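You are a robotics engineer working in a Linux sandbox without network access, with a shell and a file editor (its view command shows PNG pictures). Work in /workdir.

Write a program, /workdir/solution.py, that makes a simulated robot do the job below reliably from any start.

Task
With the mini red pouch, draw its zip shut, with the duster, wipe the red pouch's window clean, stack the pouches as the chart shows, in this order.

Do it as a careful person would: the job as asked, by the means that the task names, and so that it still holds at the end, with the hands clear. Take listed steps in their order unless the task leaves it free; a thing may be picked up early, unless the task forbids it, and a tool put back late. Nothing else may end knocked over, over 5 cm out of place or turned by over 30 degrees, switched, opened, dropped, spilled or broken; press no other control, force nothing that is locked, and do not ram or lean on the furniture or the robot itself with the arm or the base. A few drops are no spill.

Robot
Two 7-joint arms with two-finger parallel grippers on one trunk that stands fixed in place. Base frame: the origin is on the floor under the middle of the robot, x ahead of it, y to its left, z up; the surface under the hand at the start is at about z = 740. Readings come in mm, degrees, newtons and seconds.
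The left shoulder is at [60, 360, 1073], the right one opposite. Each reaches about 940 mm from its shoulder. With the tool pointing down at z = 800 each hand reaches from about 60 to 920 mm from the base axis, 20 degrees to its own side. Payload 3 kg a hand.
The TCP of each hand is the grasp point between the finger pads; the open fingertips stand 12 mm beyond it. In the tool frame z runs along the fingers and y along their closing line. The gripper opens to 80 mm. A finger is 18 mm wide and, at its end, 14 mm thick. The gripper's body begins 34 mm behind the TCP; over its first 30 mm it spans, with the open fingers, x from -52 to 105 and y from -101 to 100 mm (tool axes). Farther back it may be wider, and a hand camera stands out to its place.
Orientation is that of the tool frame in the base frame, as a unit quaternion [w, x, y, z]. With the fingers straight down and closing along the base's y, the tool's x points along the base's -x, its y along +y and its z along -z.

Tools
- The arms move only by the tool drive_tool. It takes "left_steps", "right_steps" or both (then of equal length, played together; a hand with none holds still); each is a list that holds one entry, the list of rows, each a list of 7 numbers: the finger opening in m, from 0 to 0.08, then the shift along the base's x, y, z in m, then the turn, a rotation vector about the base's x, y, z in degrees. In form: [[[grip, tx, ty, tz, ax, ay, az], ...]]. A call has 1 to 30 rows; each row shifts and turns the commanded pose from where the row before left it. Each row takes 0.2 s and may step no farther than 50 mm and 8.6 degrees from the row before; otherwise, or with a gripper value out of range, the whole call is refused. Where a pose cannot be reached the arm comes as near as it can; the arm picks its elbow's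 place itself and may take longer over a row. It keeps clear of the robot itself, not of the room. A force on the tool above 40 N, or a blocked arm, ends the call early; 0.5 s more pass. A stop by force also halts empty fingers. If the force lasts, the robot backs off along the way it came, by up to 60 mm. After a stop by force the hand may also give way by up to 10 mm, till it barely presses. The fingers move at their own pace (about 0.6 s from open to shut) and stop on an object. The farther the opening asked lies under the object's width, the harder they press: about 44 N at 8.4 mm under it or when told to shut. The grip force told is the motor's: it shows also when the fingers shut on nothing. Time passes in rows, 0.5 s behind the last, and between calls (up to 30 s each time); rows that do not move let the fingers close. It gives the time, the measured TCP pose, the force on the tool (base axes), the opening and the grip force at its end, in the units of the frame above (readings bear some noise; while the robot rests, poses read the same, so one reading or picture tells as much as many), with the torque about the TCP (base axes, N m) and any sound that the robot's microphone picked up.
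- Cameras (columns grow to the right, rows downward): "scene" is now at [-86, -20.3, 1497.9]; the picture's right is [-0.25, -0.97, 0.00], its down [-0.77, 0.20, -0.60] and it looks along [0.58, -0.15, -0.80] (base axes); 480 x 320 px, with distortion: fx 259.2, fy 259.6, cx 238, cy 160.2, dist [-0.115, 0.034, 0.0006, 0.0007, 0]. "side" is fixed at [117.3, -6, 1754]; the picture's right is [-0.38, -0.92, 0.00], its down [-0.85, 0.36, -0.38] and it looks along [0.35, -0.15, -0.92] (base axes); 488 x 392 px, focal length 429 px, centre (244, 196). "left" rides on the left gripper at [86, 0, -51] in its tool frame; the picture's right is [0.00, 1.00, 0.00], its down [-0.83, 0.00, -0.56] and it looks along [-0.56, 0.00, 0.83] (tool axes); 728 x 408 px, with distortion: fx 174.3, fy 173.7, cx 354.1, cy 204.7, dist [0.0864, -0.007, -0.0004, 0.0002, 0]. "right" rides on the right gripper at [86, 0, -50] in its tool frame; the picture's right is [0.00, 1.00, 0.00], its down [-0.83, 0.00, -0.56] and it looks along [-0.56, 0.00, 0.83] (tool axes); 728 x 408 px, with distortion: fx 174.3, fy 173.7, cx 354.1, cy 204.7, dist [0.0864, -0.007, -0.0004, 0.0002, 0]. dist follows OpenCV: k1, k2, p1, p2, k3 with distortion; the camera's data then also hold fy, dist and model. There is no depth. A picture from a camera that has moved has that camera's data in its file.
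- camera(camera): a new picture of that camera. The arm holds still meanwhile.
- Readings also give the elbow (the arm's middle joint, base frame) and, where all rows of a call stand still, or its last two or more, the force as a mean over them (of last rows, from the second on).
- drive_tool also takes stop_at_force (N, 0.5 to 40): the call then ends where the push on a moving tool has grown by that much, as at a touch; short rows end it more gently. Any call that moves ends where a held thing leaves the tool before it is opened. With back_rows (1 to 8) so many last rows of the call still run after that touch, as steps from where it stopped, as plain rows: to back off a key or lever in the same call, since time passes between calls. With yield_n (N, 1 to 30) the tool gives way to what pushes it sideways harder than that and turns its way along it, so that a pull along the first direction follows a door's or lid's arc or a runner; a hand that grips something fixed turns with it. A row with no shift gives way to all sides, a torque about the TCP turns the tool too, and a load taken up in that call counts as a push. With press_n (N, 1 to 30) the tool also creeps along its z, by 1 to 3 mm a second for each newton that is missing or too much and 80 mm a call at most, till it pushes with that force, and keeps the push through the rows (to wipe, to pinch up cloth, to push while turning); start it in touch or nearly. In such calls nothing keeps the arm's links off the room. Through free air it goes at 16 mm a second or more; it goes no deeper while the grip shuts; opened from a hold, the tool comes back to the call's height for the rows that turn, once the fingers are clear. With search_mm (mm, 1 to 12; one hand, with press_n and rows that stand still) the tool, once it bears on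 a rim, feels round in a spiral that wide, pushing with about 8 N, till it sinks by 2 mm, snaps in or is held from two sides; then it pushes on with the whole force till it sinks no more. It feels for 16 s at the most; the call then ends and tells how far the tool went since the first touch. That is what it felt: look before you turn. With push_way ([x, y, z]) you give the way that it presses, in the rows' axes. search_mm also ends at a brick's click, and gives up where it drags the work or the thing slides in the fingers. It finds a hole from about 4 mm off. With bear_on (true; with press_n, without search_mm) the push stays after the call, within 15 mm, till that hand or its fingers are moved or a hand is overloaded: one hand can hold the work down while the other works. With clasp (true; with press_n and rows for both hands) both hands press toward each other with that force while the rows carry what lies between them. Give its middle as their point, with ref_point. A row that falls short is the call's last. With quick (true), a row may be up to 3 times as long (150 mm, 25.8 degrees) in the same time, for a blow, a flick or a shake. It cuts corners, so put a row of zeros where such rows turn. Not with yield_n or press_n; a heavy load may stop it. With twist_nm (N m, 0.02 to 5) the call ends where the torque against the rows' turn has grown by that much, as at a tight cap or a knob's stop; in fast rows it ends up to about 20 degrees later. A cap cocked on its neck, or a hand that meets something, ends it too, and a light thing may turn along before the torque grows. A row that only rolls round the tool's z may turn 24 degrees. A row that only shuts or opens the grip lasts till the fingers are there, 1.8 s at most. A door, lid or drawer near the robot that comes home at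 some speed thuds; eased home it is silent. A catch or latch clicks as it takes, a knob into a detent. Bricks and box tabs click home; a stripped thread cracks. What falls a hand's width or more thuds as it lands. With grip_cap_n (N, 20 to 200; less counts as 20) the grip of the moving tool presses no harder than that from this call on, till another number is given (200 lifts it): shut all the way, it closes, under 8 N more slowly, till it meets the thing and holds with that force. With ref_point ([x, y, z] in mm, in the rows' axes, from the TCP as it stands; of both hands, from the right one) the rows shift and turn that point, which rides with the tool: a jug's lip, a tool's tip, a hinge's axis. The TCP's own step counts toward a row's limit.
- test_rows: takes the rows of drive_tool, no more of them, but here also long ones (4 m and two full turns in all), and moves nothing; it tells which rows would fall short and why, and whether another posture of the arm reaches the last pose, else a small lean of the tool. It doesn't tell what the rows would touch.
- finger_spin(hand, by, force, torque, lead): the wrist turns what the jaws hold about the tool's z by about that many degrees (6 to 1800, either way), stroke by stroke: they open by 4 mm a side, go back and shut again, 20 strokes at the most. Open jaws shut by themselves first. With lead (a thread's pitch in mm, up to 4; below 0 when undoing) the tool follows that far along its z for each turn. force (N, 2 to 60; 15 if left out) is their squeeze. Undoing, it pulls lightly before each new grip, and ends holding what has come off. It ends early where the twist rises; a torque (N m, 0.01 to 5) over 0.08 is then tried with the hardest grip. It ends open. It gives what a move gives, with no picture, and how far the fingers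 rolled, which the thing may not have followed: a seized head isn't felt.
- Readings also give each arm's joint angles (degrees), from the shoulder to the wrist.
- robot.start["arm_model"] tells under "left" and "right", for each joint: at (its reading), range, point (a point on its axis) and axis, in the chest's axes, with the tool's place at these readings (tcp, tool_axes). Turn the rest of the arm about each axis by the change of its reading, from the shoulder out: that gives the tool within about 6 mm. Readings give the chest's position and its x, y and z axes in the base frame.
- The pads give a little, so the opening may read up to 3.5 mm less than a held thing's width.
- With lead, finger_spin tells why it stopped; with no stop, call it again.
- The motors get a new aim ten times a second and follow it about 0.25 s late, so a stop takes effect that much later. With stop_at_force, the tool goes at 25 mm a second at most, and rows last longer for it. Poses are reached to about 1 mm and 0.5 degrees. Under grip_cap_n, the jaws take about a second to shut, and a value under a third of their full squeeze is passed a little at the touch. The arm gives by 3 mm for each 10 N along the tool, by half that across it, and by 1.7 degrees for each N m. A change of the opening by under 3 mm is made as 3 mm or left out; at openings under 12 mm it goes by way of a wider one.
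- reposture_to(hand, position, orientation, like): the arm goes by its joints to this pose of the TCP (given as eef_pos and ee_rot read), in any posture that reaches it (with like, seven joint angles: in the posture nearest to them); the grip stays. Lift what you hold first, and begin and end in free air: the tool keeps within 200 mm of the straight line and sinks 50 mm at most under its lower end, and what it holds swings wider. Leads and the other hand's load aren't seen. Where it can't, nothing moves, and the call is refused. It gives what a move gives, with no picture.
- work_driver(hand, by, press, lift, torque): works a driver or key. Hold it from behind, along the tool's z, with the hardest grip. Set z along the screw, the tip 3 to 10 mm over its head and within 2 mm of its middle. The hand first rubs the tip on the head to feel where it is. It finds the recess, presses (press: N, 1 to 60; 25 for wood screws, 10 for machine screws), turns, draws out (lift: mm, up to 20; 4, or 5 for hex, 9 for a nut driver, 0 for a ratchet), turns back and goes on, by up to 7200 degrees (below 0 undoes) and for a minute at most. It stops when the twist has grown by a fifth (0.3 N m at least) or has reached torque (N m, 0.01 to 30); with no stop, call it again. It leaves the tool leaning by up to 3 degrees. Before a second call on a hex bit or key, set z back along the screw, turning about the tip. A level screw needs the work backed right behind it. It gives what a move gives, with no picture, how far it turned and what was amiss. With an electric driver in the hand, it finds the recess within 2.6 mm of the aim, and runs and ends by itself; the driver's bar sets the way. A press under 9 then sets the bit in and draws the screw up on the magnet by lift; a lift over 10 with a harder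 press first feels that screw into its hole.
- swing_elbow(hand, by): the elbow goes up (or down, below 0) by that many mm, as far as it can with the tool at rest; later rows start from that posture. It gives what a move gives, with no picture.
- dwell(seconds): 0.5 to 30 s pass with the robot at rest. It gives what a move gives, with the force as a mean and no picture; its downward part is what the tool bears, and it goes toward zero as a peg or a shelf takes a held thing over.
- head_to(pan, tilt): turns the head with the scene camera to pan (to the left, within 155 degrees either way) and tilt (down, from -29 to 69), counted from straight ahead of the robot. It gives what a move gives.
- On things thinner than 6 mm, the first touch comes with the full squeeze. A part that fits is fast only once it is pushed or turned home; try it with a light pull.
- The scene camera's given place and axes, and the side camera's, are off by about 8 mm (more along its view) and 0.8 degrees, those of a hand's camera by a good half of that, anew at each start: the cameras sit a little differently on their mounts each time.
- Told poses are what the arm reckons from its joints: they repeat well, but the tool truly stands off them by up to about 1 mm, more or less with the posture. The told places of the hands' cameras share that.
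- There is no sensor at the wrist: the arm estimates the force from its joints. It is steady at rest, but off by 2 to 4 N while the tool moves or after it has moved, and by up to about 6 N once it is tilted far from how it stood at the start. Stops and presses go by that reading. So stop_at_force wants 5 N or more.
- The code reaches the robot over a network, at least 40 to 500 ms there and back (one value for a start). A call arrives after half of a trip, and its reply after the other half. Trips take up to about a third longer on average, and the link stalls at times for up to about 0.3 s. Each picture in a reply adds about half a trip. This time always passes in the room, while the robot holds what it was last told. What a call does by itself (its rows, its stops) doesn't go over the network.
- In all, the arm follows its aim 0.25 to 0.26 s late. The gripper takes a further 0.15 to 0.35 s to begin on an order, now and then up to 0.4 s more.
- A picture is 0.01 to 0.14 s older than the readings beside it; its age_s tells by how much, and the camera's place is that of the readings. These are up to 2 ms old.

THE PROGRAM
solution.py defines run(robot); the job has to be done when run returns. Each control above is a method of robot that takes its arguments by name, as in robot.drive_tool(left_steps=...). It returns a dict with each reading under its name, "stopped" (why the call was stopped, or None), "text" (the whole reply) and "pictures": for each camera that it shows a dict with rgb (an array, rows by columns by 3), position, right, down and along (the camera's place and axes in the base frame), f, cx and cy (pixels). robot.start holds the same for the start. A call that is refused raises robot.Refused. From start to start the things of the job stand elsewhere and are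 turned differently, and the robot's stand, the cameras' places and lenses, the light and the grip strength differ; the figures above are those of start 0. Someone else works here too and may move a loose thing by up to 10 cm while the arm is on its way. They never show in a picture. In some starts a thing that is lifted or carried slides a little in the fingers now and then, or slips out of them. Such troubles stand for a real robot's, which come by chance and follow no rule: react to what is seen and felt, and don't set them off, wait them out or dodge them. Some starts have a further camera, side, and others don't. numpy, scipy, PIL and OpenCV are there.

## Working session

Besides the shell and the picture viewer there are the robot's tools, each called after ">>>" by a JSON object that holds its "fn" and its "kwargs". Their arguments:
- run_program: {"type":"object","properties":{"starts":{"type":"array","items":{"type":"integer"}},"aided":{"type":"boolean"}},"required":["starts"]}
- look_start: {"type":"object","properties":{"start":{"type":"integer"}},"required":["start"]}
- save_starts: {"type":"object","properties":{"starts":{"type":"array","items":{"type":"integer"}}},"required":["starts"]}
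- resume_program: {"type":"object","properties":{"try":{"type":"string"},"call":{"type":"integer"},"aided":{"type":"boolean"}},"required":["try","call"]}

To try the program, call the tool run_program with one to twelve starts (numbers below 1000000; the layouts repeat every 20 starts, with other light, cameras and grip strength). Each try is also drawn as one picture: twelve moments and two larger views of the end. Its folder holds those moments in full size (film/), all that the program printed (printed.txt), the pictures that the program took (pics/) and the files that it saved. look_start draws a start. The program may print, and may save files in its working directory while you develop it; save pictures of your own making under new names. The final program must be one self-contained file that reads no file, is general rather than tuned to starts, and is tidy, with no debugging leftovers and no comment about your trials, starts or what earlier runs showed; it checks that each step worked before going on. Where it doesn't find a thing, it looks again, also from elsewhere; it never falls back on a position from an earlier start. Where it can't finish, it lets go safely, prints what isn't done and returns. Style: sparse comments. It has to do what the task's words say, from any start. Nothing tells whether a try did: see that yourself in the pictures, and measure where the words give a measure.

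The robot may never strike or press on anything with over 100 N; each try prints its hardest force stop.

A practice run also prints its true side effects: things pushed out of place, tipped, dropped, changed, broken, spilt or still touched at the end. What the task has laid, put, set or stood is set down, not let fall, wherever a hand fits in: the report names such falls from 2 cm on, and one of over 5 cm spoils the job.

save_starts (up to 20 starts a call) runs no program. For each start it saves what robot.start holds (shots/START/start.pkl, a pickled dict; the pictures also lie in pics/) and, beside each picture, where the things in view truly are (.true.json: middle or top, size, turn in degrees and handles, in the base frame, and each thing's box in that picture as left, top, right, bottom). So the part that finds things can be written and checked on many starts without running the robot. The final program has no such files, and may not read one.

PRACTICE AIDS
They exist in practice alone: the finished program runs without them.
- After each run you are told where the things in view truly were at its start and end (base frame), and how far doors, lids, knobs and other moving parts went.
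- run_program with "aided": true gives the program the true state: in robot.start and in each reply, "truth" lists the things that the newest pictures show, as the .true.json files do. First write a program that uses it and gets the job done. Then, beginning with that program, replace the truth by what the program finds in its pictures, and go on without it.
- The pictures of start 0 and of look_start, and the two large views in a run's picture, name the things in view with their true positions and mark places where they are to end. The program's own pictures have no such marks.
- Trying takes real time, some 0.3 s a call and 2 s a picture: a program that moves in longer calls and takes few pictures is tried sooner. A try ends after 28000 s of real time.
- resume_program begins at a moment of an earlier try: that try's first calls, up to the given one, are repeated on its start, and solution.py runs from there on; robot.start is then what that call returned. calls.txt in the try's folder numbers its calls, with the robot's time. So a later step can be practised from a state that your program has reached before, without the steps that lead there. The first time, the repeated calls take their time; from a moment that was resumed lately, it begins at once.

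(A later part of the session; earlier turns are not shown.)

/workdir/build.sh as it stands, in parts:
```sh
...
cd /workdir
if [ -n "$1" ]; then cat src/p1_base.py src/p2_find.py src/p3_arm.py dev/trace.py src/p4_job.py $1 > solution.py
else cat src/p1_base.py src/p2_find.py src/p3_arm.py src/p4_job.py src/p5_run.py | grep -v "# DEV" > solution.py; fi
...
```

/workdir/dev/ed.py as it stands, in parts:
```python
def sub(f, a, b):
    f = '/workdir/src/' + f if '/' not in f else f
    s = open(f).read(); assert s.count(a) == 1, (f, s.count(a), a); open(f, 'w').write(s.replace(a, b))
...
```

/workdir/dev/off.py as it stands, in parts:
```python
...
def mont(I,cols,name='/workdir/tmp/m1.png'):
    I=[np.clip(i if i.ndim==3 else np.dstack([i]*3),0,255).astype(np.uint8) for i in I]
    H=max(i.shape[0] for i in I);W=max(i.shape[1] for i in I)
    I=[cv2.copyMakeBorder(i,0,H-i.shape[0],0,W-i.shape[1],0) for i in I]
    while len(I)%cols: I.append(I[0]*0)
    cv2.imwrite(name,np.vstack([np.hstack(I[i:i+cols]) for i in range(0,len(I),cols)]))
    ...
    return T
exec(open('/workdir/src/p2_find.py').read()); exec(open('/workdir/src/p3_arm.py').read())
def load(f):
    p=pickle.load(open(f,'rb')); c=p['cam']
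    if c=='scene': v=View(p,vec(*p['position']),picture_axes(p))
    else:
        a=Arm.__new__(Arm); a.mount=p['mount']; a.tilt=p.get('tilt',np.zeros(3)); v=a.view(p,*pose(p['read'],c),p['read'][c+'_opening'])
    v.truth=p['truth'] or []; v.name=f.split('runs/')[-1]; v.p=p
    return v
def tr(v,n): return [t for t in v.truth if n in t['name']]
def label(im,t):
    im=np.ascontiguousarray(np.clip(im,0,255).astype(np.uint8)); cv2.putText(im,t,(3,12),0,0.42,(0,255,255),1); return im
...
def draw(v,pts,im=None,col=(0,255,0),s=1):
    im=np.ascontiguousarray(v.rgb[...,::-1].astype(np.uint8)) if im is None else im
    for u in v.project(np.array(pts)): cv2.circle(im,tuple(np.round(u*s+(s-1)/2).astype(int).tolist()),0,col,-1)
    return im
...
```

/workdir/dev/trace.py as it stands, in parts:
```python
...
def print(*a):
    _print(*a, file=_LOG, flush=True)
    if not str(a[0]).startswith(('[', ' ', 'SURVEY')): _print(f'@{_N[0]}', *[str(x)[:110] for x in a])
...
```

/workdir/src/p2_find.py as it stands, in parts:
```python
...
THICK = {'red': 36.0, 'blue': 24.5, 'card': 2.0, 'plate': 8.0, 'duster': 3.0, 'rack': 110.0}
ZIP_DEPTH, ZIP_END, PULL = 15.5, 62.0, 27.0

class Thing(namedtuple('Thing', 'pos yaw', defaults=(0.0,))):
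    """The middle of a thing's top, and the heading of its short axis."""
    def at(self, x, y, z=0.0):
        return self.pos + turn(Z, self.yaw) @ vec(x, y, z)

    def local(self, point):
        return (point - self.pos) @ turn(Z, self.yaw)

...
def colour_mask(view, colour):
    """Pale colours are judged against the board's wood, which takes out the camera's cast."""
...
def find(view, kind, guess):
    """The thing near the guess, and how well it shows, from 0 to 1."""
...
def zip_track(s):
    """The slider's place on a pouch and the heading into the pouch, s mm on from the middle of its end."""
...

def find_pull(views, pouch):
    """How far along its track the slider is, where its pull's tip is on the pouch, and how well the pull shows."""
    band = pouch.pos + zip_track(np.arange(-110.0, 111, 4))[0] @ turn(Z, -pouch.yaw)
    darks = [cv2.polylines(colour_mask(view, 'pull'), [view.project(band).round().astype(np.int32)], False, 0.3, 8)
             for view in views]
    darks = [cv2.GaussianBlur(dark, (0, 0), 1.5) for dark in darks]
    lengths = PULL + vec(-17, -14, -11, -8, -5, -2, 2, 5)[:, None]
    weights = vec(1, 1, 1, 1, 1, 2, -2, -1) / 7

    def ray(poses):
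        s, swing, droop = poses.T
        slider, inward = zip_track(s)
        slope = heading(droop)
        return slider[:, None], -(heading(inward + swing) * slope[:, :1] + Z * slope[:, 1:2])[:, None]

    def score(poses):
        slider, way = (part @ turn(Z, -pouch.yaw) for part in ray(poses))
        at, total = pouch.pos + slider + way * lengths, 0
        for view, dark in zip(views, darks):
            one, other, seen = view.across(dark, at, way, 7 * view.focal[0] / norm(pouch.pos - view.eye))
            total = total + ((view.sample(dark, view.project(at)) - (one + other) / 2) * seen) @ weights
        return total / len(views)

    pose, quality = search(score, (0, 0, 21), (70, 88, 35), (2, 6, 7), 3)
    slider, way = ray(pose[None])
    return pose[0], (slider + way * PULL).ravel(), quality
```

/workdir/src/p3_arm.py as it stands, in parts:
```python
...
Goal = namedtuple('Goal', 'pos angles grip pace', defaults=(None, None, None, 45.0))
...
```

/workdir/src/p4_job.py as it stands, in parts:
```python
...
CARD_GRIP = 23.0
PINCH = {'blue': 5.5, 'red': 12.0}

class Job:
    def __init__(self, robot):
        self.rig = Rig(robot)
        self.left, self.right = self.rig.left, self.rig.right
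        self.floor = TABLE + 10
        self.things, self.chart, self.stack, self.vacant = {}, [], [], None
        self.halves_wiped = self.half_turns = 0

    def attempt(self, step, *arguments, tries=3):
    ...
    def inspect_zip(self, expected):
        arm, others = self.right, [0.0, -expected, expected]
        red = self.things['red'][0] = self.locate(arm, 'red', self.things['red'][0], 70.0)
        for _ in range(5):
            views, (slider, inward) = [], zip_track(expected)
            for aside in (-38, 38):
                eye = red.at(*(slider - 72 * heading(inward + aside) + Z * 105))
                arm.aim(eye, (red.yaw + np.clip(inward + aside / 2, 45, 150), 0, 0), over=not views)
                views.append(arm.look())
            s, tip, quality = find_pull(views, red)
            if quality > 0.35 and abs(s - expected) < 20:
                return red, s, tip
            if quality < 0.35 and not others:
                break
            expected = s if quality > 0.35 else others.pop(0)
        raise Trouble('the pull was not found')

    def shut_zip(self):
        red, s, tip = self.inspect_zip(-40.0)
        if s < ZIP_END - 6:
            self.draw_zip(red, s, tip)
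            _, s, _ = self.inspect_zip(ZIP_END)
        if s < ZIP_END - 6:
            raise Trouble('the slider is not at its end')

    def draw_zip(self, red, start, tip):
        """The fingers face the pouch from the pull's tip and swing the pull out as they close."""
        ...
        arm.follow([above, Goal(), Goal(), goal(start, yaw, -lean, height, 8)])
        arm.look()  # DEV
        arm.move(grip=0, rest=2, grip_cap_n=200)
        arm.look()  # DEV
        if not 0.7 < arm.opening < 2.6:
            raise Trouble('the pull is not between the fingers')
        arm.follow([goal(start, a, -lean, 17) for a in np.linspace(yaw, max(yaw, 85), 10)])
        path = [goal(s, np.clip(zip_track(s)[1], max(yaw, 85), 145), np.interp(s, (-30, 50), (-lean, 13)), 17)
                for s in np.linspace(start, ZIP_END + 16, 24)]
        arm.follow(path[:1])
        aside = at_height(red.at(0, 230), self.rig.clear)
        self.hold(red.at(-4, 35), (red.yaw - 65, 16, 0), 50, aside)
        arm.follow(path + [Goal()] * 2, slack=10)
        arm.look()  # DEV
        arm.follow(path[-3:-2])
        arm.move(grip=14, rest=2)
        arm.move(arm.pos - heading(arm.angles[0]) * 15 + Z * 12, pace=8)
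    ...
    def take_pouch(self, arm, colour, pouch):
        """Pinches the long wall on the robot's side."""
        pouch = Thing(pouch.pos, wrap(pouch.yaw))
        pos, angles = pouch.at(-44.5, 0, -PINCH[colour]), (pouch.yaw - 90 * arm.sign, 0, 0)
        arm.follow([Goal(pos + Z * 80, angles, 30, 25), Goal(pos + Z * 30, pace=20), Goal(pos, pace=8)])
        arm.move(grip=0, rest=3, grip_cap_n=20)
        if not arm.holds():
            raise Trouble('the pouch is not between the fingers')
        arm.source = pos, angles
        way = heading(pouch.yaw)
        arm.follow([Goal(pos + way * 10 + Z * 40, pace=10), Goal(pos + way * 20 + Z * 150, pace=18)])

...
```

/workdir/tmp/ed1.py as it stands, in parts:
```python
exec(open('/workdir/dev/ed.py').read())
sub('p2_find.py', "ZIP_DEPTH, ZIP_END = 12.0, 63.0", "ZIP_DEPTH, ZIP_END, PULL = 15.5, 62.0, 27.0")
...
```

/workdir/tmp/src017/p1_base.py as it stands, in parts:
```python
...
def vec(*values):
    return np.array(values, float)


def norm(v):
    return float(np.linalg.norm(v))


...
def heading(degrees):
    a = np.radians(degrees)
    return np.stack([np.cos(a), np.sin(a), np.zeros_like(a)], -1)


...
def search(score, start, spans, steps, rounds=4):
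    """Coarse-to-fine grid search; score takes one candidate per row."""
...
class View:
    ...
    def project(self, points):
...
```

>>> {"fn": "resume_program", "kwargs": {"try": "019_start1", "call": 115, "aided": true}}

```text
start 1: the program ran to its end; ended at 462 s after 131 calls; force stops 0; side effects: none; picture: runs/021_start1/film.png
truly, at the start (base frame, mm): mini red pouch middle [417.0, -92.0, 768.0]; duster middle [420.0, -320.0, 751.0], its own corners [[469.0, -372.0, 750.0], [470.0, -267.0, 750.0], [371.0, -268.0, 750.0], [370.0, -372.0, 750.0]], 100% lying open; packing card middle [575.0, -344.0, 804.0], turned 0.0 degrees; packing card middle [575.0, -380.0, 804.0], turned 0.0 degrees; packing card middle [575.0, -416.0, 804.0], turned 0.0 degrees; packing card middle [575.0, -452.0, 804.0], turned 0.0 degrees; mini blue pouch middle [430.0, 178.0, 761.0]; mini blue pouch middle [595.0, 203.0, 761.0]; mini blue pouch middle [595.0, 16.0, 761.0]; white stacking plate middle [646.0, -189.0, 753.0], turned 94.0 degrees; pouch batch board middle [505.0, -90.0, 755.0], turned -90.0 degrees
truly, at the end (base frame, mm): mini red pouch middle [436.0, -68.0, 767.0]; duster middle [430.0, -321.0, 755.0], its own corners [[477.0, -363.0, 752.0], [472.0, -272.0, 751.0], [409.0, -281.0, 750.0], [392.0, -350.0, 750.0]], 74% lying open; packing card middle [575.0, -345.0, 804.0], turned 0.0 degrees; packing card middle [575.0, -381.0, 804.0], turned 0.0 degrees; packing card middle [575.0, -417.0, 804.0], turned 0.0 degrees; packing card middle [575.0, -453.0, 804.0], turned 0.0 degrees; mini blue pouch middle [430.0, 178.0, 761.0]; mini blue pouch middle [595.0, 203.0, 761.0]; mini blue pouch middle [595.0, 17.0, 761.0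]; white stacking plate middle [646.0, -189.0, 753.0], turned 94.0 degrees; pouch batch board middle [505.0, -90.0, 755.0], turned -90.0 degrees; door lever middle [772.0, 562.0, 1021.0], turned to -0.0 degrees (shut 0.0, open 40.0); door middle [772.0, 850.0, 999.0], turned to 0.0 degrees (shut 0.0, open 100.0)
truly, parts that move: door lever turns from 0 (shut) to 40 (open) degrees: -0 at the start, -0 to -0 on the way, -0 at the end; door turns from 0 (shut) to 100 (open) degrees: 0 at the start, 0 to 0 on the way, 0 at the end
@10 P 0 1 -44.5 32 F 2.4 o 2.9 [-7.1  1.2] hang [  5.  -1. -54.] end [1. 1.]
@21 P 0 1 -41 44 F 2.2 o 2.8 [-4.3  1.7] hang [  7.   0. -52.] end [6. 1.]
@32 P 0 -2 -44.5 36 F 1.4 o 2.8 [-6.9  1.9] hang [  3.   1. -56.] end [-1.  2.]
@43 P 0 4 -36 54 F 2.8 o 2.9 [1.  2.8] hang [ 19.   1. -47.] end [10.  2.]
@54 P -5 1 -44.5 32 F 3.2 o 2.9 [-6.4  1.9] hang [  7.   6. -52.] end [-1.  2.]
@65 P -5 1 -41 44 F 2.2 o 2.8 [-4.   2.7] hang [  8.   6. -52.] end [3. 3.]
@76 P -5 -2 -44.5 36 F 2.8 o 2.7 [-6.6  1.6] hang [  7.   6. -56.] end [-1.  2.]
@87 P -5 4 -36 54 F 3.5 o 3.1 [1.4 1.4] hang [ 20.   6. -47.] end [10.  2.]
@98 P 5 1 -44.5 32 F 1.3 o 2.9 [-7.1  2.3] hang [  7.  -4. -53.] end [-1.  2.]
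@109 P 5 1 -41 44 F 0.9 o 2.9 [-4.   2.7] hang [  8.  -3. -52.] end [3. 3.]
@120 P 5 -2 -44.5 36 F 2.7 o 2.7 [-6.2  2.6] hang [  5.  -4. -55.] end [-1.  2.]
@131 P 5 4 -36 54 F 2.9 o 3.2 [1.6 2.4] hang [ 23.  -4. -45.] end [10.  1.]
```

```bash
cd /workdir; for s in 1 3 6 8 9 10 13 14 15 17; do echo "== $s $(grep -E "find_pull|shut_zip:" runs/019_start$s/trace.txt | sed -E 's/ +>> find_pull//; s/[()]//g; s/ +/ /g; s/(0\.[0-9][0-9])[0-9]{5,}/\1/; s/shut_zip: the//' | tr '\n' '|')"; done; cat > tmp/z1.py <<'E'
exec(open('/workdir/dev/off.py').read())
I=[]
for s in (1,3,6,8,9,10,13,14):
    fs=sorted(glob.glob(f'runs/019_start{s}/*shut_zip*.pkl'))
    idx=[i for i,f in enumerate(fs) if 'locate' in f and i>=3 and all('draw' in g for g in fs[i-3:i])][0]
    for f in (fs[idx+1],fs[idx+2]):
        v=load(f)
        im=v.rgb[120:240,275:445,::-1]*1.4
        I.append(label(cv2.resize(im,None,fx=2,fy=2,interpolation=cv2.INTER_CUBIC),v.name[:15]))
mont(I,4)
E
python tmp/z1.py
```

```text
== 1  -39.5, [-65.9, -69.2, -16.3], 0.73| 56.0, [ 63.6, -42.8, -29.6], 0.42|
== 3  -38.5, [-64.9, -69.3, -17.1], 0.71| 55.5, [ 58.2, -48.6, -37.4], 0.67| slider is not at its end| 11.5, [ 38.4, -78.5, -13.9], 0.31| -71.0, [-52.3, -34. , -39.2], 0.44| 12.0, [ 39. , -77.1, -15.5], 0.33| 65.0, [ 63.7, -31.2, -27.4], 0.42| 53.5, [ 60.9, -47.1, -32.9], 0.71| pull is not between the fingers|
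== 6  -39.0, [-65.2, -68.6, -17.1], 0.70| 54.0, [ 60.1, -49.4, -35.9], 0.73| slider is not at its end| -15.5, [-42.3, -75. , -17.1], 0.27| 49.0, [ 63.2, -47.8, -22.8], 0.37| 53.0, [ 61.2, -49.2, -34.2], 0.50| pull is not between the fingers|
== 8  -39.5, [-65.7, -68.5, -18. ], 0.70| 57.0, [ 63.1, -46.3, -34.8], 0.59|
== 9  -38.0, [-64.4, -69.4, -17.1], 0.65| 2.0, [-13. , -79.4, -37.9], 0.37| 69.0, [ 63.1, -25.4, -24.4], 0.35| -20.0, [ 5.2, -78.5, -25.2], 0.49| 71.0, [ 63.9, -63.3, -34.2], 0.34| 65.5, [ 63.4, -28.6, -22.8], 0.36| pull was not found| -17.0, [-43.7, -74.3, -17.1], 0.27| 72.0, [ 66.3, -54.9, -37.4], 0.36| -20.0, [ 5.8, -77.8, -23.6], 0.48| 70.5, [ 63.1, -64.3, -34.2], 0.35| 55.0, [ 66.1, -44.5, -27.4], 0.43| 50.5, [ 66.8, -47.6, -15.5], 0.43| slider is not at its end|
== 10  -39.5, [-65.8, -68.5, -16.3], 0.73| 54.5, [ 64.6, -46.1, -30.3], 0.49| slider is not at its end| -18.0, [-44.8, -76.4, -12.2], 0.27| 49.5, [ 64.3, -48.8, -24.4], 0.38| 53.5, [ 62.7, -48.3, -32.9], 0.39| pull is not between the fingers|
== 13  -39.5, [-65.9, -69.2, -16.3], 0.73| 55.5, [ 62.5, -43.3, -30.3], 0.66| slider is not at its end| -14.0, [-40.8, -75.7, -18. ], 0.26| 47.5, [ 61.1, -51.4, -28.9], 0.35| 56.5, [ 61.8, -44.6, -33.6], 0.43|
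== 14  -39.0, [-65.4, -69.3, -16.3], 0.70| 52.5, [ 59.4, -51.5, -36.4], 0.71| slider is not at its end| -19.0, [-45.8, -74.3, -14.7], 0.27| 52.0, [ 65.1, -46.8, -25.9], 0.34| 49.0, [ 62.8, -52. , -30.3], 0.43| arm fell 7 mm short|
== 15  -38.5, [-64.8, -68.6, -16.3], 0.70| 55.0, [ 60. , -49.6, -36.9], 0.71| slider is not at its end| -13.5, [-40.5, -77.1, -15.5], 0.27| -69.5, [-54.9, -32.8, -37.4], 0.33| 50.5, [ 65.1, -51. , -28.9], 0.45| pull is not between the fingers|
== 17  -39.0, [-65.3, -69.3, -18. ], 0.69| 54.5, [ 65.9, -44.6, -26.7], 0.40| slider is not at its end| -17.0, [-43.9, -75.7, -14.7], 0.27| 12.5, [ 39.5, -77.1, -16.3], 0.28| 58.5, [ 61.4, -36. , -6.6], 0.39|
```

View /workdir/tmp/m1.png

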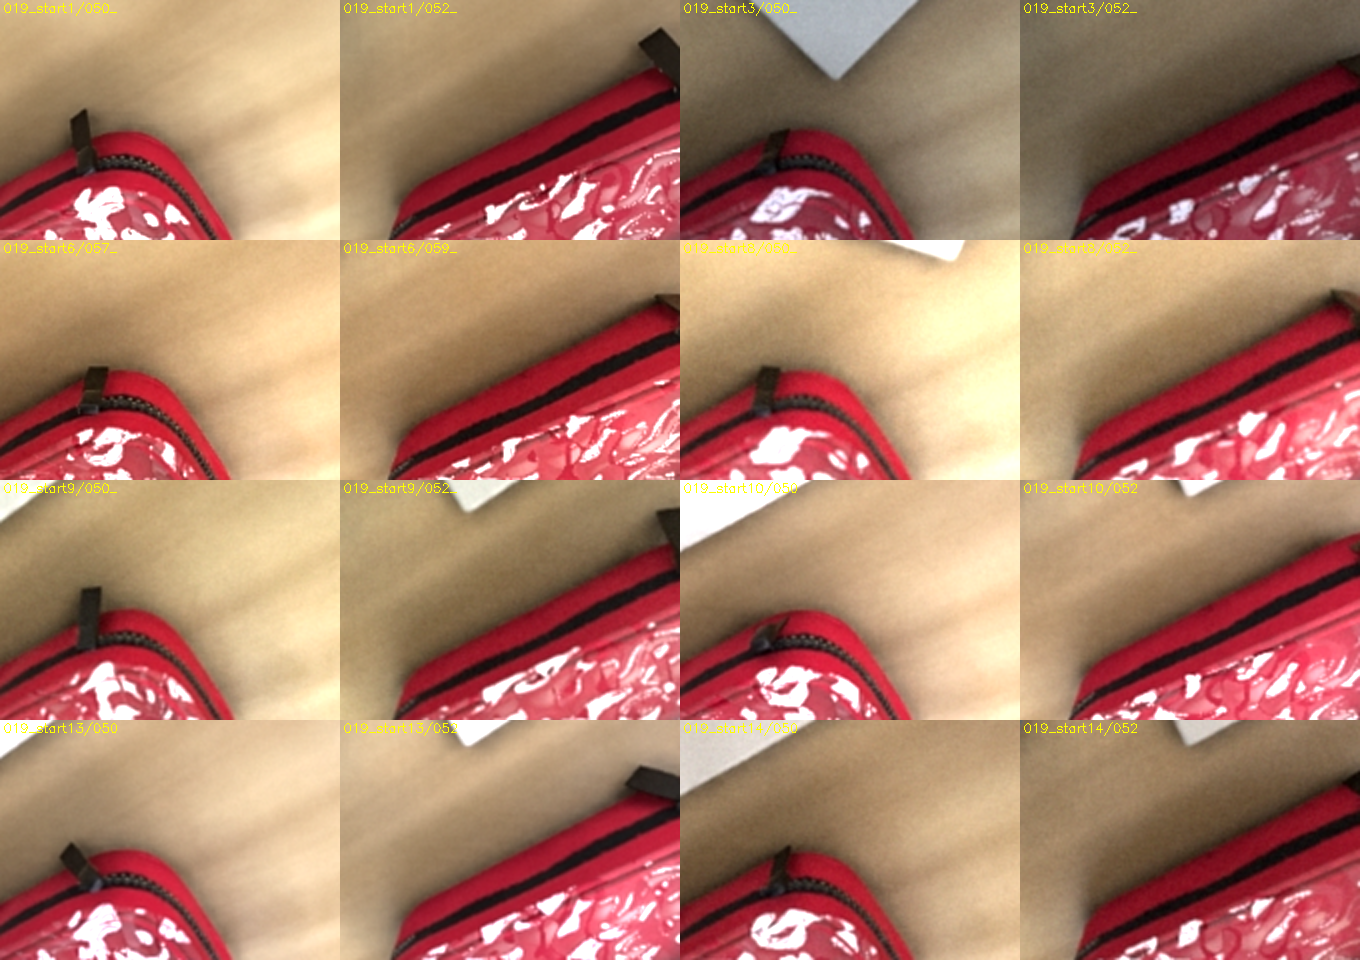

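```bash
cd /workdir && cat > tmp/e.py <<'E'
exec(open('/workdir/dev/ed.py').read())
F,A,J='p2_find.py','p3_arm.py','p4_job.py'
sub(F,"ZIP_DEPTH, ZIP_END, PULL = 15.5, 62.0, 27.0","ZIP_DEPTH, ZIP_END, PULL = 15.5, 56.0, 27.0")
sub(F,"def find_pull(views, pouch):","def find_pull(views, pouch, expected):")
sub(F,"return total / len(views)\n","return total / len(views) * (abs(poses[:, 0]) < ZIP_END + 6)\n")
sub(F,"search(score, (0, 0, 21), (70, 88, 35), (2, 6, 7), 3)","search(score, (expected, 0, 21), (40, 88, 49), (2, 6, 7), 3)")
sub(J,"find_pull(views, red)","find_pull(views, red, expected)")
sub(J,"ZIP_END + 16","ZIP_END + 22")
sub(J,"""        red, s, tip = self.inspect_zip(-40.0)
        if s < ZIP_END - 6:
            self.draw_zip(red, s, tip)
            _, s, _ = self.inspect_zip(ZIP_END)
        if s < ZIP_END - 6:
""","""        red, self.slider, tip = self.inspect_zip(self.slider)
        if self.slider < ZIP_END - 8:
            self.draw_zip(red, self.slider, tip)
            _, self.slider, _ = self.inspect_zip(ZIP_END)
        if self.slider < ZIP_END - 8:
""")
sub(J,"        self.halves_wiped = self.half_turns = 0\n","        self.slider, self.halves_wiped, self.half_turns = -40.0, 0, 0\n")
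sub(J,"'red': 12.0","'red': 0.0")
sub(J,"Goal(pos + Z * 80, angles, 30, 25)","Goal(pos + Z * 80, angles, 34, 25)")
E
python tmp/e.py; cat > tmp/z3.py <<'E'
exec(open('/workdir/dev/off.py').read())
import re
I=[]
for s in (1,3,6,8,9,10,13,14,15,17):
    fs=sorted(glob.glob(f'runs/019_start{s}/*inspect_zip*.pkl')); o=[]
    i=0
    while i<len(fs):
        v=load(fs[i])
        if 'locate' in fs[i]:
            red,_=find(v,'red',Thing(vec(*tr(v,'red')[0]['centre'][:2],785))); i+=1; continue
        V=[v,load(fs[i+1])]; i+=2
        S=np.arange(-72.,73); sl,inw=zip_track(S); ex=S[np.linalg.norm((sl-72*heading(inw-38)-red.local(v.eye))[:,:2],axis=1).argmin()]
        r=find_pull(V,red,ex); o.append(f'{ex:.0f}>{r[0]} {r[2]:.2f}')
        if s in(9,1,17) and len(o)==2:
          for w in V:
            im=cv2.resize(np.clip(w.rgb[...,::-1],0,255).astype(np.uint8),None,fx=3,fy=3); m=cv2.resize(colour_mask(w,'pull'),None,fx=3,fy=3)>0.5; im[m,0]=160
            draw(w,[red.at(*p) for p in np.r_[np.linspace(zip_track(r[0])[0],r[1],40),sl]],im,s=3); c=(w.project(red.at(60,-50,-18))*3).astype(int); I.append(im[c[1]-110:c[1]+110,c[0]-110:c[0]+110])
    print(s,' | '.join(o))
mont(I,6)
E
python tmp/z3.py
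```

```text
1 -40>-39.5 0.73 | 62>56.0 0.43
3 -40>-39.0 0.72 | 62>56.0 0.68 | -40>-16.0 0.27 | -1>-13.5 0.28 | -71>-48.0 0.27 | 40>56.5 0.40 | 65>53.0 0.72
6 -40>-38.5 0.71 | 62>54.0 0.74 | -40>-15.5 0.28 | -1>14.0 0.28 | 49>59.0 0.59
8 -40>-39.5 0.70 | 62>57.5 0.60
9 -40>-38.0 0.65 | 62>55.5 0.38 | 3>13.0 0.28 | 69>55.5 0.44 | -20>12.5 0.28 | 0>-10.5 0.28 | -40>-12.5 0.27 | 0>13.0 0.28 | 72>54.5 0.45 | -21>13.0 0.28 | 70>55.0 0.44 | 62>50.0 0.43
10 -40>-39.5 0.73 | 62>55.0 0.49 | -40>-12.5 0.27 | -1>-14.0 0.28 | 50>44.5 0.41
13 -40>-39.0 0.72 | 62>55.5 0.66 | -40>-16.5 0.27 | 0>14.0 0.28 | 48>57.5 0.42
14 -40>-39.0 0.70 | 62>52.0 0.71 | -40>-13.0 0.28 | 1>16.0 0.30 | 40>49.0 0.44
15 -40>-38.5 0.70 | 62>55.0 0.72 | -40>-17.0 0.28 | 0>15.0 0.29 | 40>50.5 0.44
17 -40>-39.0 0.70 | 62>60.5 0.46 | -40>-14.5 0.27 | 0>14.0 0.28 | 40>58.5 0.41
```

View /workdir/tmp/m1.png

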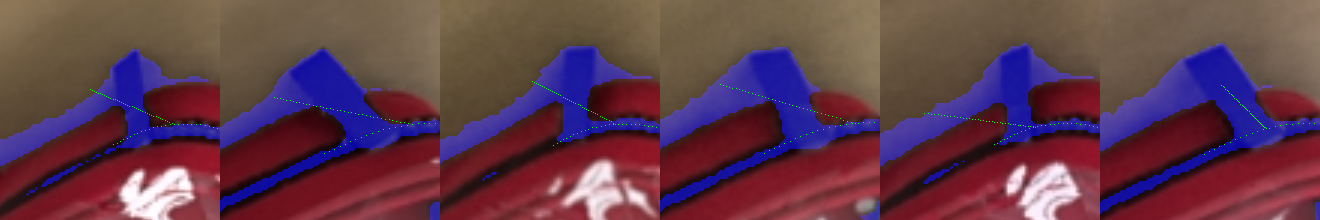

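```bash
cd /workdir && wc -l src/*.py && cat src/p1_base.py src/p3_arm.py
```

```text
  122 src/p1_base.py
  254 src/p2_find.py
  199 src/p3_arm.py
  437 src/p4_job.py
 1012 total
"""Zip the red pouch shut, wipe its window, and stack cards and pouches on the plate."""
import itertools
from collections import namedtuple

import cv2
import numpy as np
from scipy import ndimage
from scipy.spatial.transform import Rotation

X, Y, Z = np.eye(3)
DOWN = np.diag([-1.0, 1.0, -1.0])
TIP = 12.0


# ---------------------------------------------------------------- geometry

def vec(*values):
    return np.array(values, float)


def norm(v):
    return float(np.linalg.norm(v))


def turn(axis, degrees):
    return Rotation.from_rotvec(np.radians(degrees) * axis).as_matrix()


def rotvec(rot):
    return Rotation.from_matrix(rot).as_rotvec(degrees=True)


def heading(degrees):
    a = np.radians(degrees)
    return np.stack([np.cos(a), np.sin(a), np.zeros_like(a)], -1)


def wrap(angle, about=0.0, period=180.0):
    return about + (angle - about + period / 2) % period - period / 2


def at_height(point, z):
    return vec(point[0], point[1], z)


def tool(yaw, pitch=0.0, roll=0.0):
    """Fingers down; pitch leans the hand to its camera's side, roll along its closing line."""
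    return turn(Z, yaw) @ turn(Y, -pitch) @ turn(X, -roll) @ DOWN


def search(score, start, spans, steps, rounds=4):
    """Coarse-to-fine grid search; score takes one candidate per row."""
    best, steps = np.array(start, float), np.array(steps, float)
    counts = np.ceil(np.array(spans) / steps).astype(int)
    for _ in range(rounds):
        grid = best + np.array(list(itertools.product(*(range(-n, n + 1) for n in counts)))) * steps
        values = np.concatenate([score(grid[i:i + 1000]) for i in range(0, len(grid), 1000)])
        best, steps, counts = grid[values.argmax()], steps / 2, np.minimum(2 * counts, 2)
    return best, float(values.max())


# ---------------------------------------------------------------- pictures

class View:
    def __init__(self, picture, eye, axes):
        self.rgb = np.asarray(picture['rgb'], np.float32)
        self.log = np.log(cv2.GaussianBlur(self.rgb, (0, 0), 0.7) + 8)
        self.eye, self.axes = eye, axes
        self.focal = vec(picture['f'], picture.get('fy', picture['f']))
        self.centre = vec(picture['cx'], picture['cy'])
        self.dist = picture.get('dist', [0.0] * 5)
        self.free = np.ones(self.rgb.shape[:2], np.float32)

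    def project(self, points):
        local = (points - self.eye) @ self.axes.T
        depth = np.maximum(local[..., 2], 1e-3)
        x, y = local[..., 0] / depth, local[..., 1] / depth
        k1, k2, p1, p2, k3 = self.dist
        x, y = np.clip(x, -9, 9), np.clip(y, -9, 9)
        r = np.minimum(x * x + y * y, 7)
        u = x * k + 2 * p1 * x * y + p2 * (r + 2 * x * x)
        v = y * k + 2 * p2 * x * y + p1 * (r + 2 * y * y)
        return np.stack([u, v], -1) * self.focal + self.centre

    @staticmethod
    def sample(image, pixels):
        return cv2.remap(image, pixels.astype(np.float32), None, cv2.INTER_LINEAR)

    def across(self, image, points, way, gap):
        """The image on both sides of a line through the points, and where both sides show."""
        pixels = self.project(points)
        along = self.project(points + way) - pixels
        side = along[..., ::-1] * (gap, -gap) / (np.linalg.norm(along, axis=-1, keepdims=True) + 1e-9)
        seen = self.sample(self.free, pixels + side) * self.sample(self.free, pixels - side) > 0.99
        return self.sample(image, pixels + side), self.sample(image, pixels - side), seen


def polyline(corners, spacing):
    points, ways = [], []
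    for a, b in zip(corners, corners[1:]):
        n = max(2, round(norm(b - a) / spacing))
        points += [a + (b - a) * (i + 0.5) / n for i in range(n)]
        ways += [(b - a) / norm(b - a)] * n
    return np.array(points), np.array(ways)


PAD = [(8.7, 0, 12), (8.7, 9.5, 12), (9.5, 9.5, -3), (-9.5, 9.5, -3), (-9.5, 0, -3), (-9.0, 0, 9)]


def fit_mount(view, opening):
    """How far the camera sits off its told place, from the outline of the black pads (tool axes)."""
    pad = np.array(PAD) + Y * opening / 2
    points, ways = map(np.vstack, zip(polyline(pad, 2), polyline(pad[::-1] * (1, -1, 1), 2)))
    grey = view.log.max(axis=2)

    def score(shifts, gap):
        outside, inside, seen = view.across(grey, points - shifts[:, None], ways, gap)
        return (np.tanh(outside - inside) * seen).mean(axis=1)

    shift, quality = search(lambda s: score(s, 3.0), (0, 0, 0), (12, 12, 12), (2, 1.5, 1.5), 2)
    return search(lambda s: score(s, 0.7), shift, (2, 2, 2), (0.5, 0.5, 0.5), 3)[0], quality


# ---------------------------------------------------------------- arms

class Trouble(Exception):
    pass


REACH = 778.0
Goal = namedtuple('Goal', 'pos angles grip pace', defaults=(None, None, None, 45.0))


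def box(xs, ys, zs):
    return np.array(list(itertools.product(xs, ys, zs)), float)


HAND = np.vstack([box((-24, 24), (-102, 102), (-34,)), box((-32, 32), (-104, 104), (-60, -100)),
                  box((-52,), (-25, 25), (-52, -100)), box((108,), (-22, 22), (-38, -85))]
                 + [54 * heading(np.arange(0.0, 360, 45)) - Z * back for back in (160, 295)])


def finger(opening):
    return np.vstack([box((-10, 10), (-1, 15), (13, -4)), box((-11, 11), (14, 27), (-18, -36))]) + Y * opening / 2


class Arm:
    def __init__(self, rig, side):
        self.rig, self.side = rig, side
        self.sign = 1 if side == 'left' else -1
        self.shoulder = vec(60, 360 * self.sign, 1073)
        self.home = vec(420, 580 * self.sign, 1020)
        self.angles, self.grip, self.source = np.zeros(3), 80.0, None
        self.mount, self.tilt, self.shot = None, np.zeros(3), None
        self.sync()
        self.calibrate(rig.state['pictures'].get(side) or rig.picture(side))

    def reading(self, name):
        return np.array(self.rig.state[f'{self.side}_{name}'], float)

    @property
    def opening(self):
        return float(self.reading('opening'))

    def measured(self):
        return self.reading('eef_pos'), Rotation.from_quat(np.roll(self.reading('ee_rot'), -1)).as_matrix()

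    def sync(self):
        self.pos, rot = self.measured()
        yaw, pitch, roll = Rotation.from_matrix(rot @ DOWN).as_euler('ZYX', degrees=True)
        self.angles = vec(wrap(yaw, self.angles[0], 360), -pitch, -roll)

    def error(self):
        pos, rot = self.measured()
        return max(norm(pos - self.pos), 2 * norm(rotvec(rot @ tool(*self.angles).T)))

    def holds(self):
        return self.grip == 0 and self.opening > 0.7

    def lean(self, pos, angles):
        """How far the hand has to lean away from the shoulder to leave the arm room."""
        return float(np.clip((370 - apart(wrist(pos, angles), self.shoulder)) / 5.5, 0, 15))

    def rows(self, goals):
        rows = []
        for goal in goals:
            pos = self.pos if goal.pos is None else goal.pos
            angles = self.angles if goal.angles is None else vec(*goal.angles)
            self.grip = self.grip if goal.grip is None else goal.grip
            n = int(max(norm(pos - self.pos) / goal.pace, norm(angles - self.angles) / 7.5) + 0.98) or 1
            for p, a in zip(np.linspace(self.pos, pos, n + 1)[1:], np.linspace(self.angles, angles, n + 1)[1:]):
                shift, spin = self.rig.off_wall(p, a) - self.pos, rotvec(tool(*a) @ tool(*self.angles).T)
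                parts = int(max(norm(shift) / 49, norm(spin) / 8.5)) + 1
                shift = np.round(shift / parts, 1)
                rows += [np.r_[self.grip / 1000, shift / 1000, spin / parts].tolist()] * parts
                self.pos, self.angles = self.pos + shift * parts, a
        return rows

    def follow(self, goals, **options):
        return self.rig.drive({self: goals}, **options)

    def move(self, pos=None, angles=None, grip=None, pace=45.0, rest=0, **options):
        return self.follow([Goal(pos, angles, grip, pace)] + [Goal()] * rest, **options)

    def rise(self, height, pace=45.0):
        self.move(self.pos + Z * height, pace=pace, slack=np.inf)
        self.sync()

    def swing(self, pos, angles):
        """By the joints, with the elbow up, and outward where the hand leans that way."""
        x, y, _ = wrist(pos, angles) - self.shoulder
        bearing, out = np.degrees(np.arctan2(y, x)), 100 * max(0, -self.sign * tool(*angles)[1, 2])
        like = vec(-self.sign * bearing - out, 20, out, 125, 0, 35, self.sign * (angles[0] - bearing))
        quaternion = np.roll(Rotation.from_matrix(tool(*angles)).as_quat(), 1)
        self.pos, self.angles = pos, angles
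        reply = self.rig.call('reposture_to', hand=self.side, position=pos.tolist(),
                              orientation=quaternion.tolist(), like=like.tolist())
        if reply['stopped'] or self.error() > 8:
            raise Trouble(reply['stopped'] or 'the arm fell short')

    def travel(self, pos, angles, grip=None):
        """Up, across and down; a swing bulges outward, so near the wall it goes in two parts."""
        rig, angles = self.rig, vec(*angles)
        if self.pos[2] < rig.clear - 15:
            self.rise(rig.clear - self.pos[2])
        low = pos[2] < rig.clear - 15
        above = rig.off_wall(at_height(pos, rig.clear) if low else pos, angles)
        shift, spin, bulge = above - self.pos, angles - self.angles, apart(above, self.pos) ** 2 / 800
        excess = max(rig.past_wall(self.pos + shift * k, self.angles + spin * k) + bulge * k * (1 - k)
                     for k in (0.15, 0.3, 0.5, 0.7, 0.85))
        if excess > 2:
            self.swing(self.pos + shift / 2 - X * (15 + 2 * min(excess, 40)), self.angles + spin / 2)
        self.swing(above, angles)
        if low or grip not in (None, self.grip):
            self.move(pos, grip=grip)

    def park(self):
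        self.travel(self.home, (0, 0, 0))

    def calibrate(self, picture):
        pos, rot = self.measured()
        view = View(picture, (picture['position'] - pos) @ rot, picture_axes(picture) @ rot)
        shift, quality = fit_mount(view, self.opening)
        self.mount = view.eye + shift * (quality > 0.5)

    def shoot(self):
        self.shot = self.rig.picture(self.side), *self.measured(), self.opening
        return self.shot

    def view(self, picture, pos, rot, opening):
        tilted = rot @ Rotation.from_rotvec(self.tilt).as_matrix()
        view = View(picture, pos + tilted @ self.mount, picture_axes(picture) @ rot @ tilted.T)
        body = box((-24, 26), np.linspace(-104, 104, 9), (-32, -50))
        for part in (finger(opening), finger(opening) * (1, -1, 1), body):
            outline = cv2.convexHull(view.project(pos + part @ rot.T).astype(np.int32))
            cv2.fillConvexPoly(view.free, outline, 0)
        return view

    def look(self):
        return self.view(*self.shoot())

    def aim(self, eye, angles, over=True):
        pos = eye - tool(*angles) @ self.mount
        pos = pos - (pos - self.shoulder) * (1, 1, 0) * max(0, 1 - REACH / apart(pos, self.shoulder))
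        (self.travel if over else self.move)(pos, angles, 80)


def wrist(pos, angles):
    return pos - tool(*angles)[:, 2] * 320


def picture_axes(picture):
    return vec(picture['right'], picture['down'], picture['along'])


class Rig:
    def __init__(self, robot):
        self.robot, self.state = robot, dict(robot.start)
        self.wall, self.clear = np.inf, 900.0
        self.left, self.right = Arm(self, 'left'), Arm(self, 'right')

    def call(self, name, **arguments):
        try:
            reply = getattr(self.robot, name)(**arguments)
        except self.robot.Refused as refusal:
            raise Trouble(f'{name} was refused: {refusal}')
        self.state.update(reply)
        return reply

    def picture(self, camera):
        return self.call('camera', camera=camera)['pictures'][camera]

    def overview(self):
        picture = self.picture('scene')
        return View(picture, vec(*picture['position']), picture_axes(picture))

    def past_wall(self, pos, angles):
        return pos[0] + (HAND @ tool(*angles)[0]).max() + 14 - self.wall

    def off_wall(self, pos, angles):
        return pos - X * max(0.0, self.past_wall(pos, angles))

    def drive(self, plans, slack=6.0, **options):
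        """Plays the goals of one or both arms; tells whether an expected touch ended them."""
        rows = {arm: arm.rows(goals) for arm, goals in plans.items()}
        count = max(map(len, rows.values()))
        for arm in rows:
            rows[arm] += [[arm.grip / 1000] + [0.0] * 6] * (count - len(rows[arm]))
        for i in range(0, count, 30):
            steps = {f'{arm.side}_steps': [rows[arm][i:i + 30]] for arm in rows}
            stopped = self.call('drive_tool', **steps, **options)['stopped']
            if stopped:
                break
        pressed, error = 'press_n' in options, max(arm.error() for arm in rows)
        if stopped or pressed or error > slack:
            for arm in rows:
                arm.sync()
            if not pressed and not (stopped and 'stop_at_force' in options):
                raise Trouble(stopped or f'the arm fell {error:.0f} mm short')
        return bool(stopped)
```

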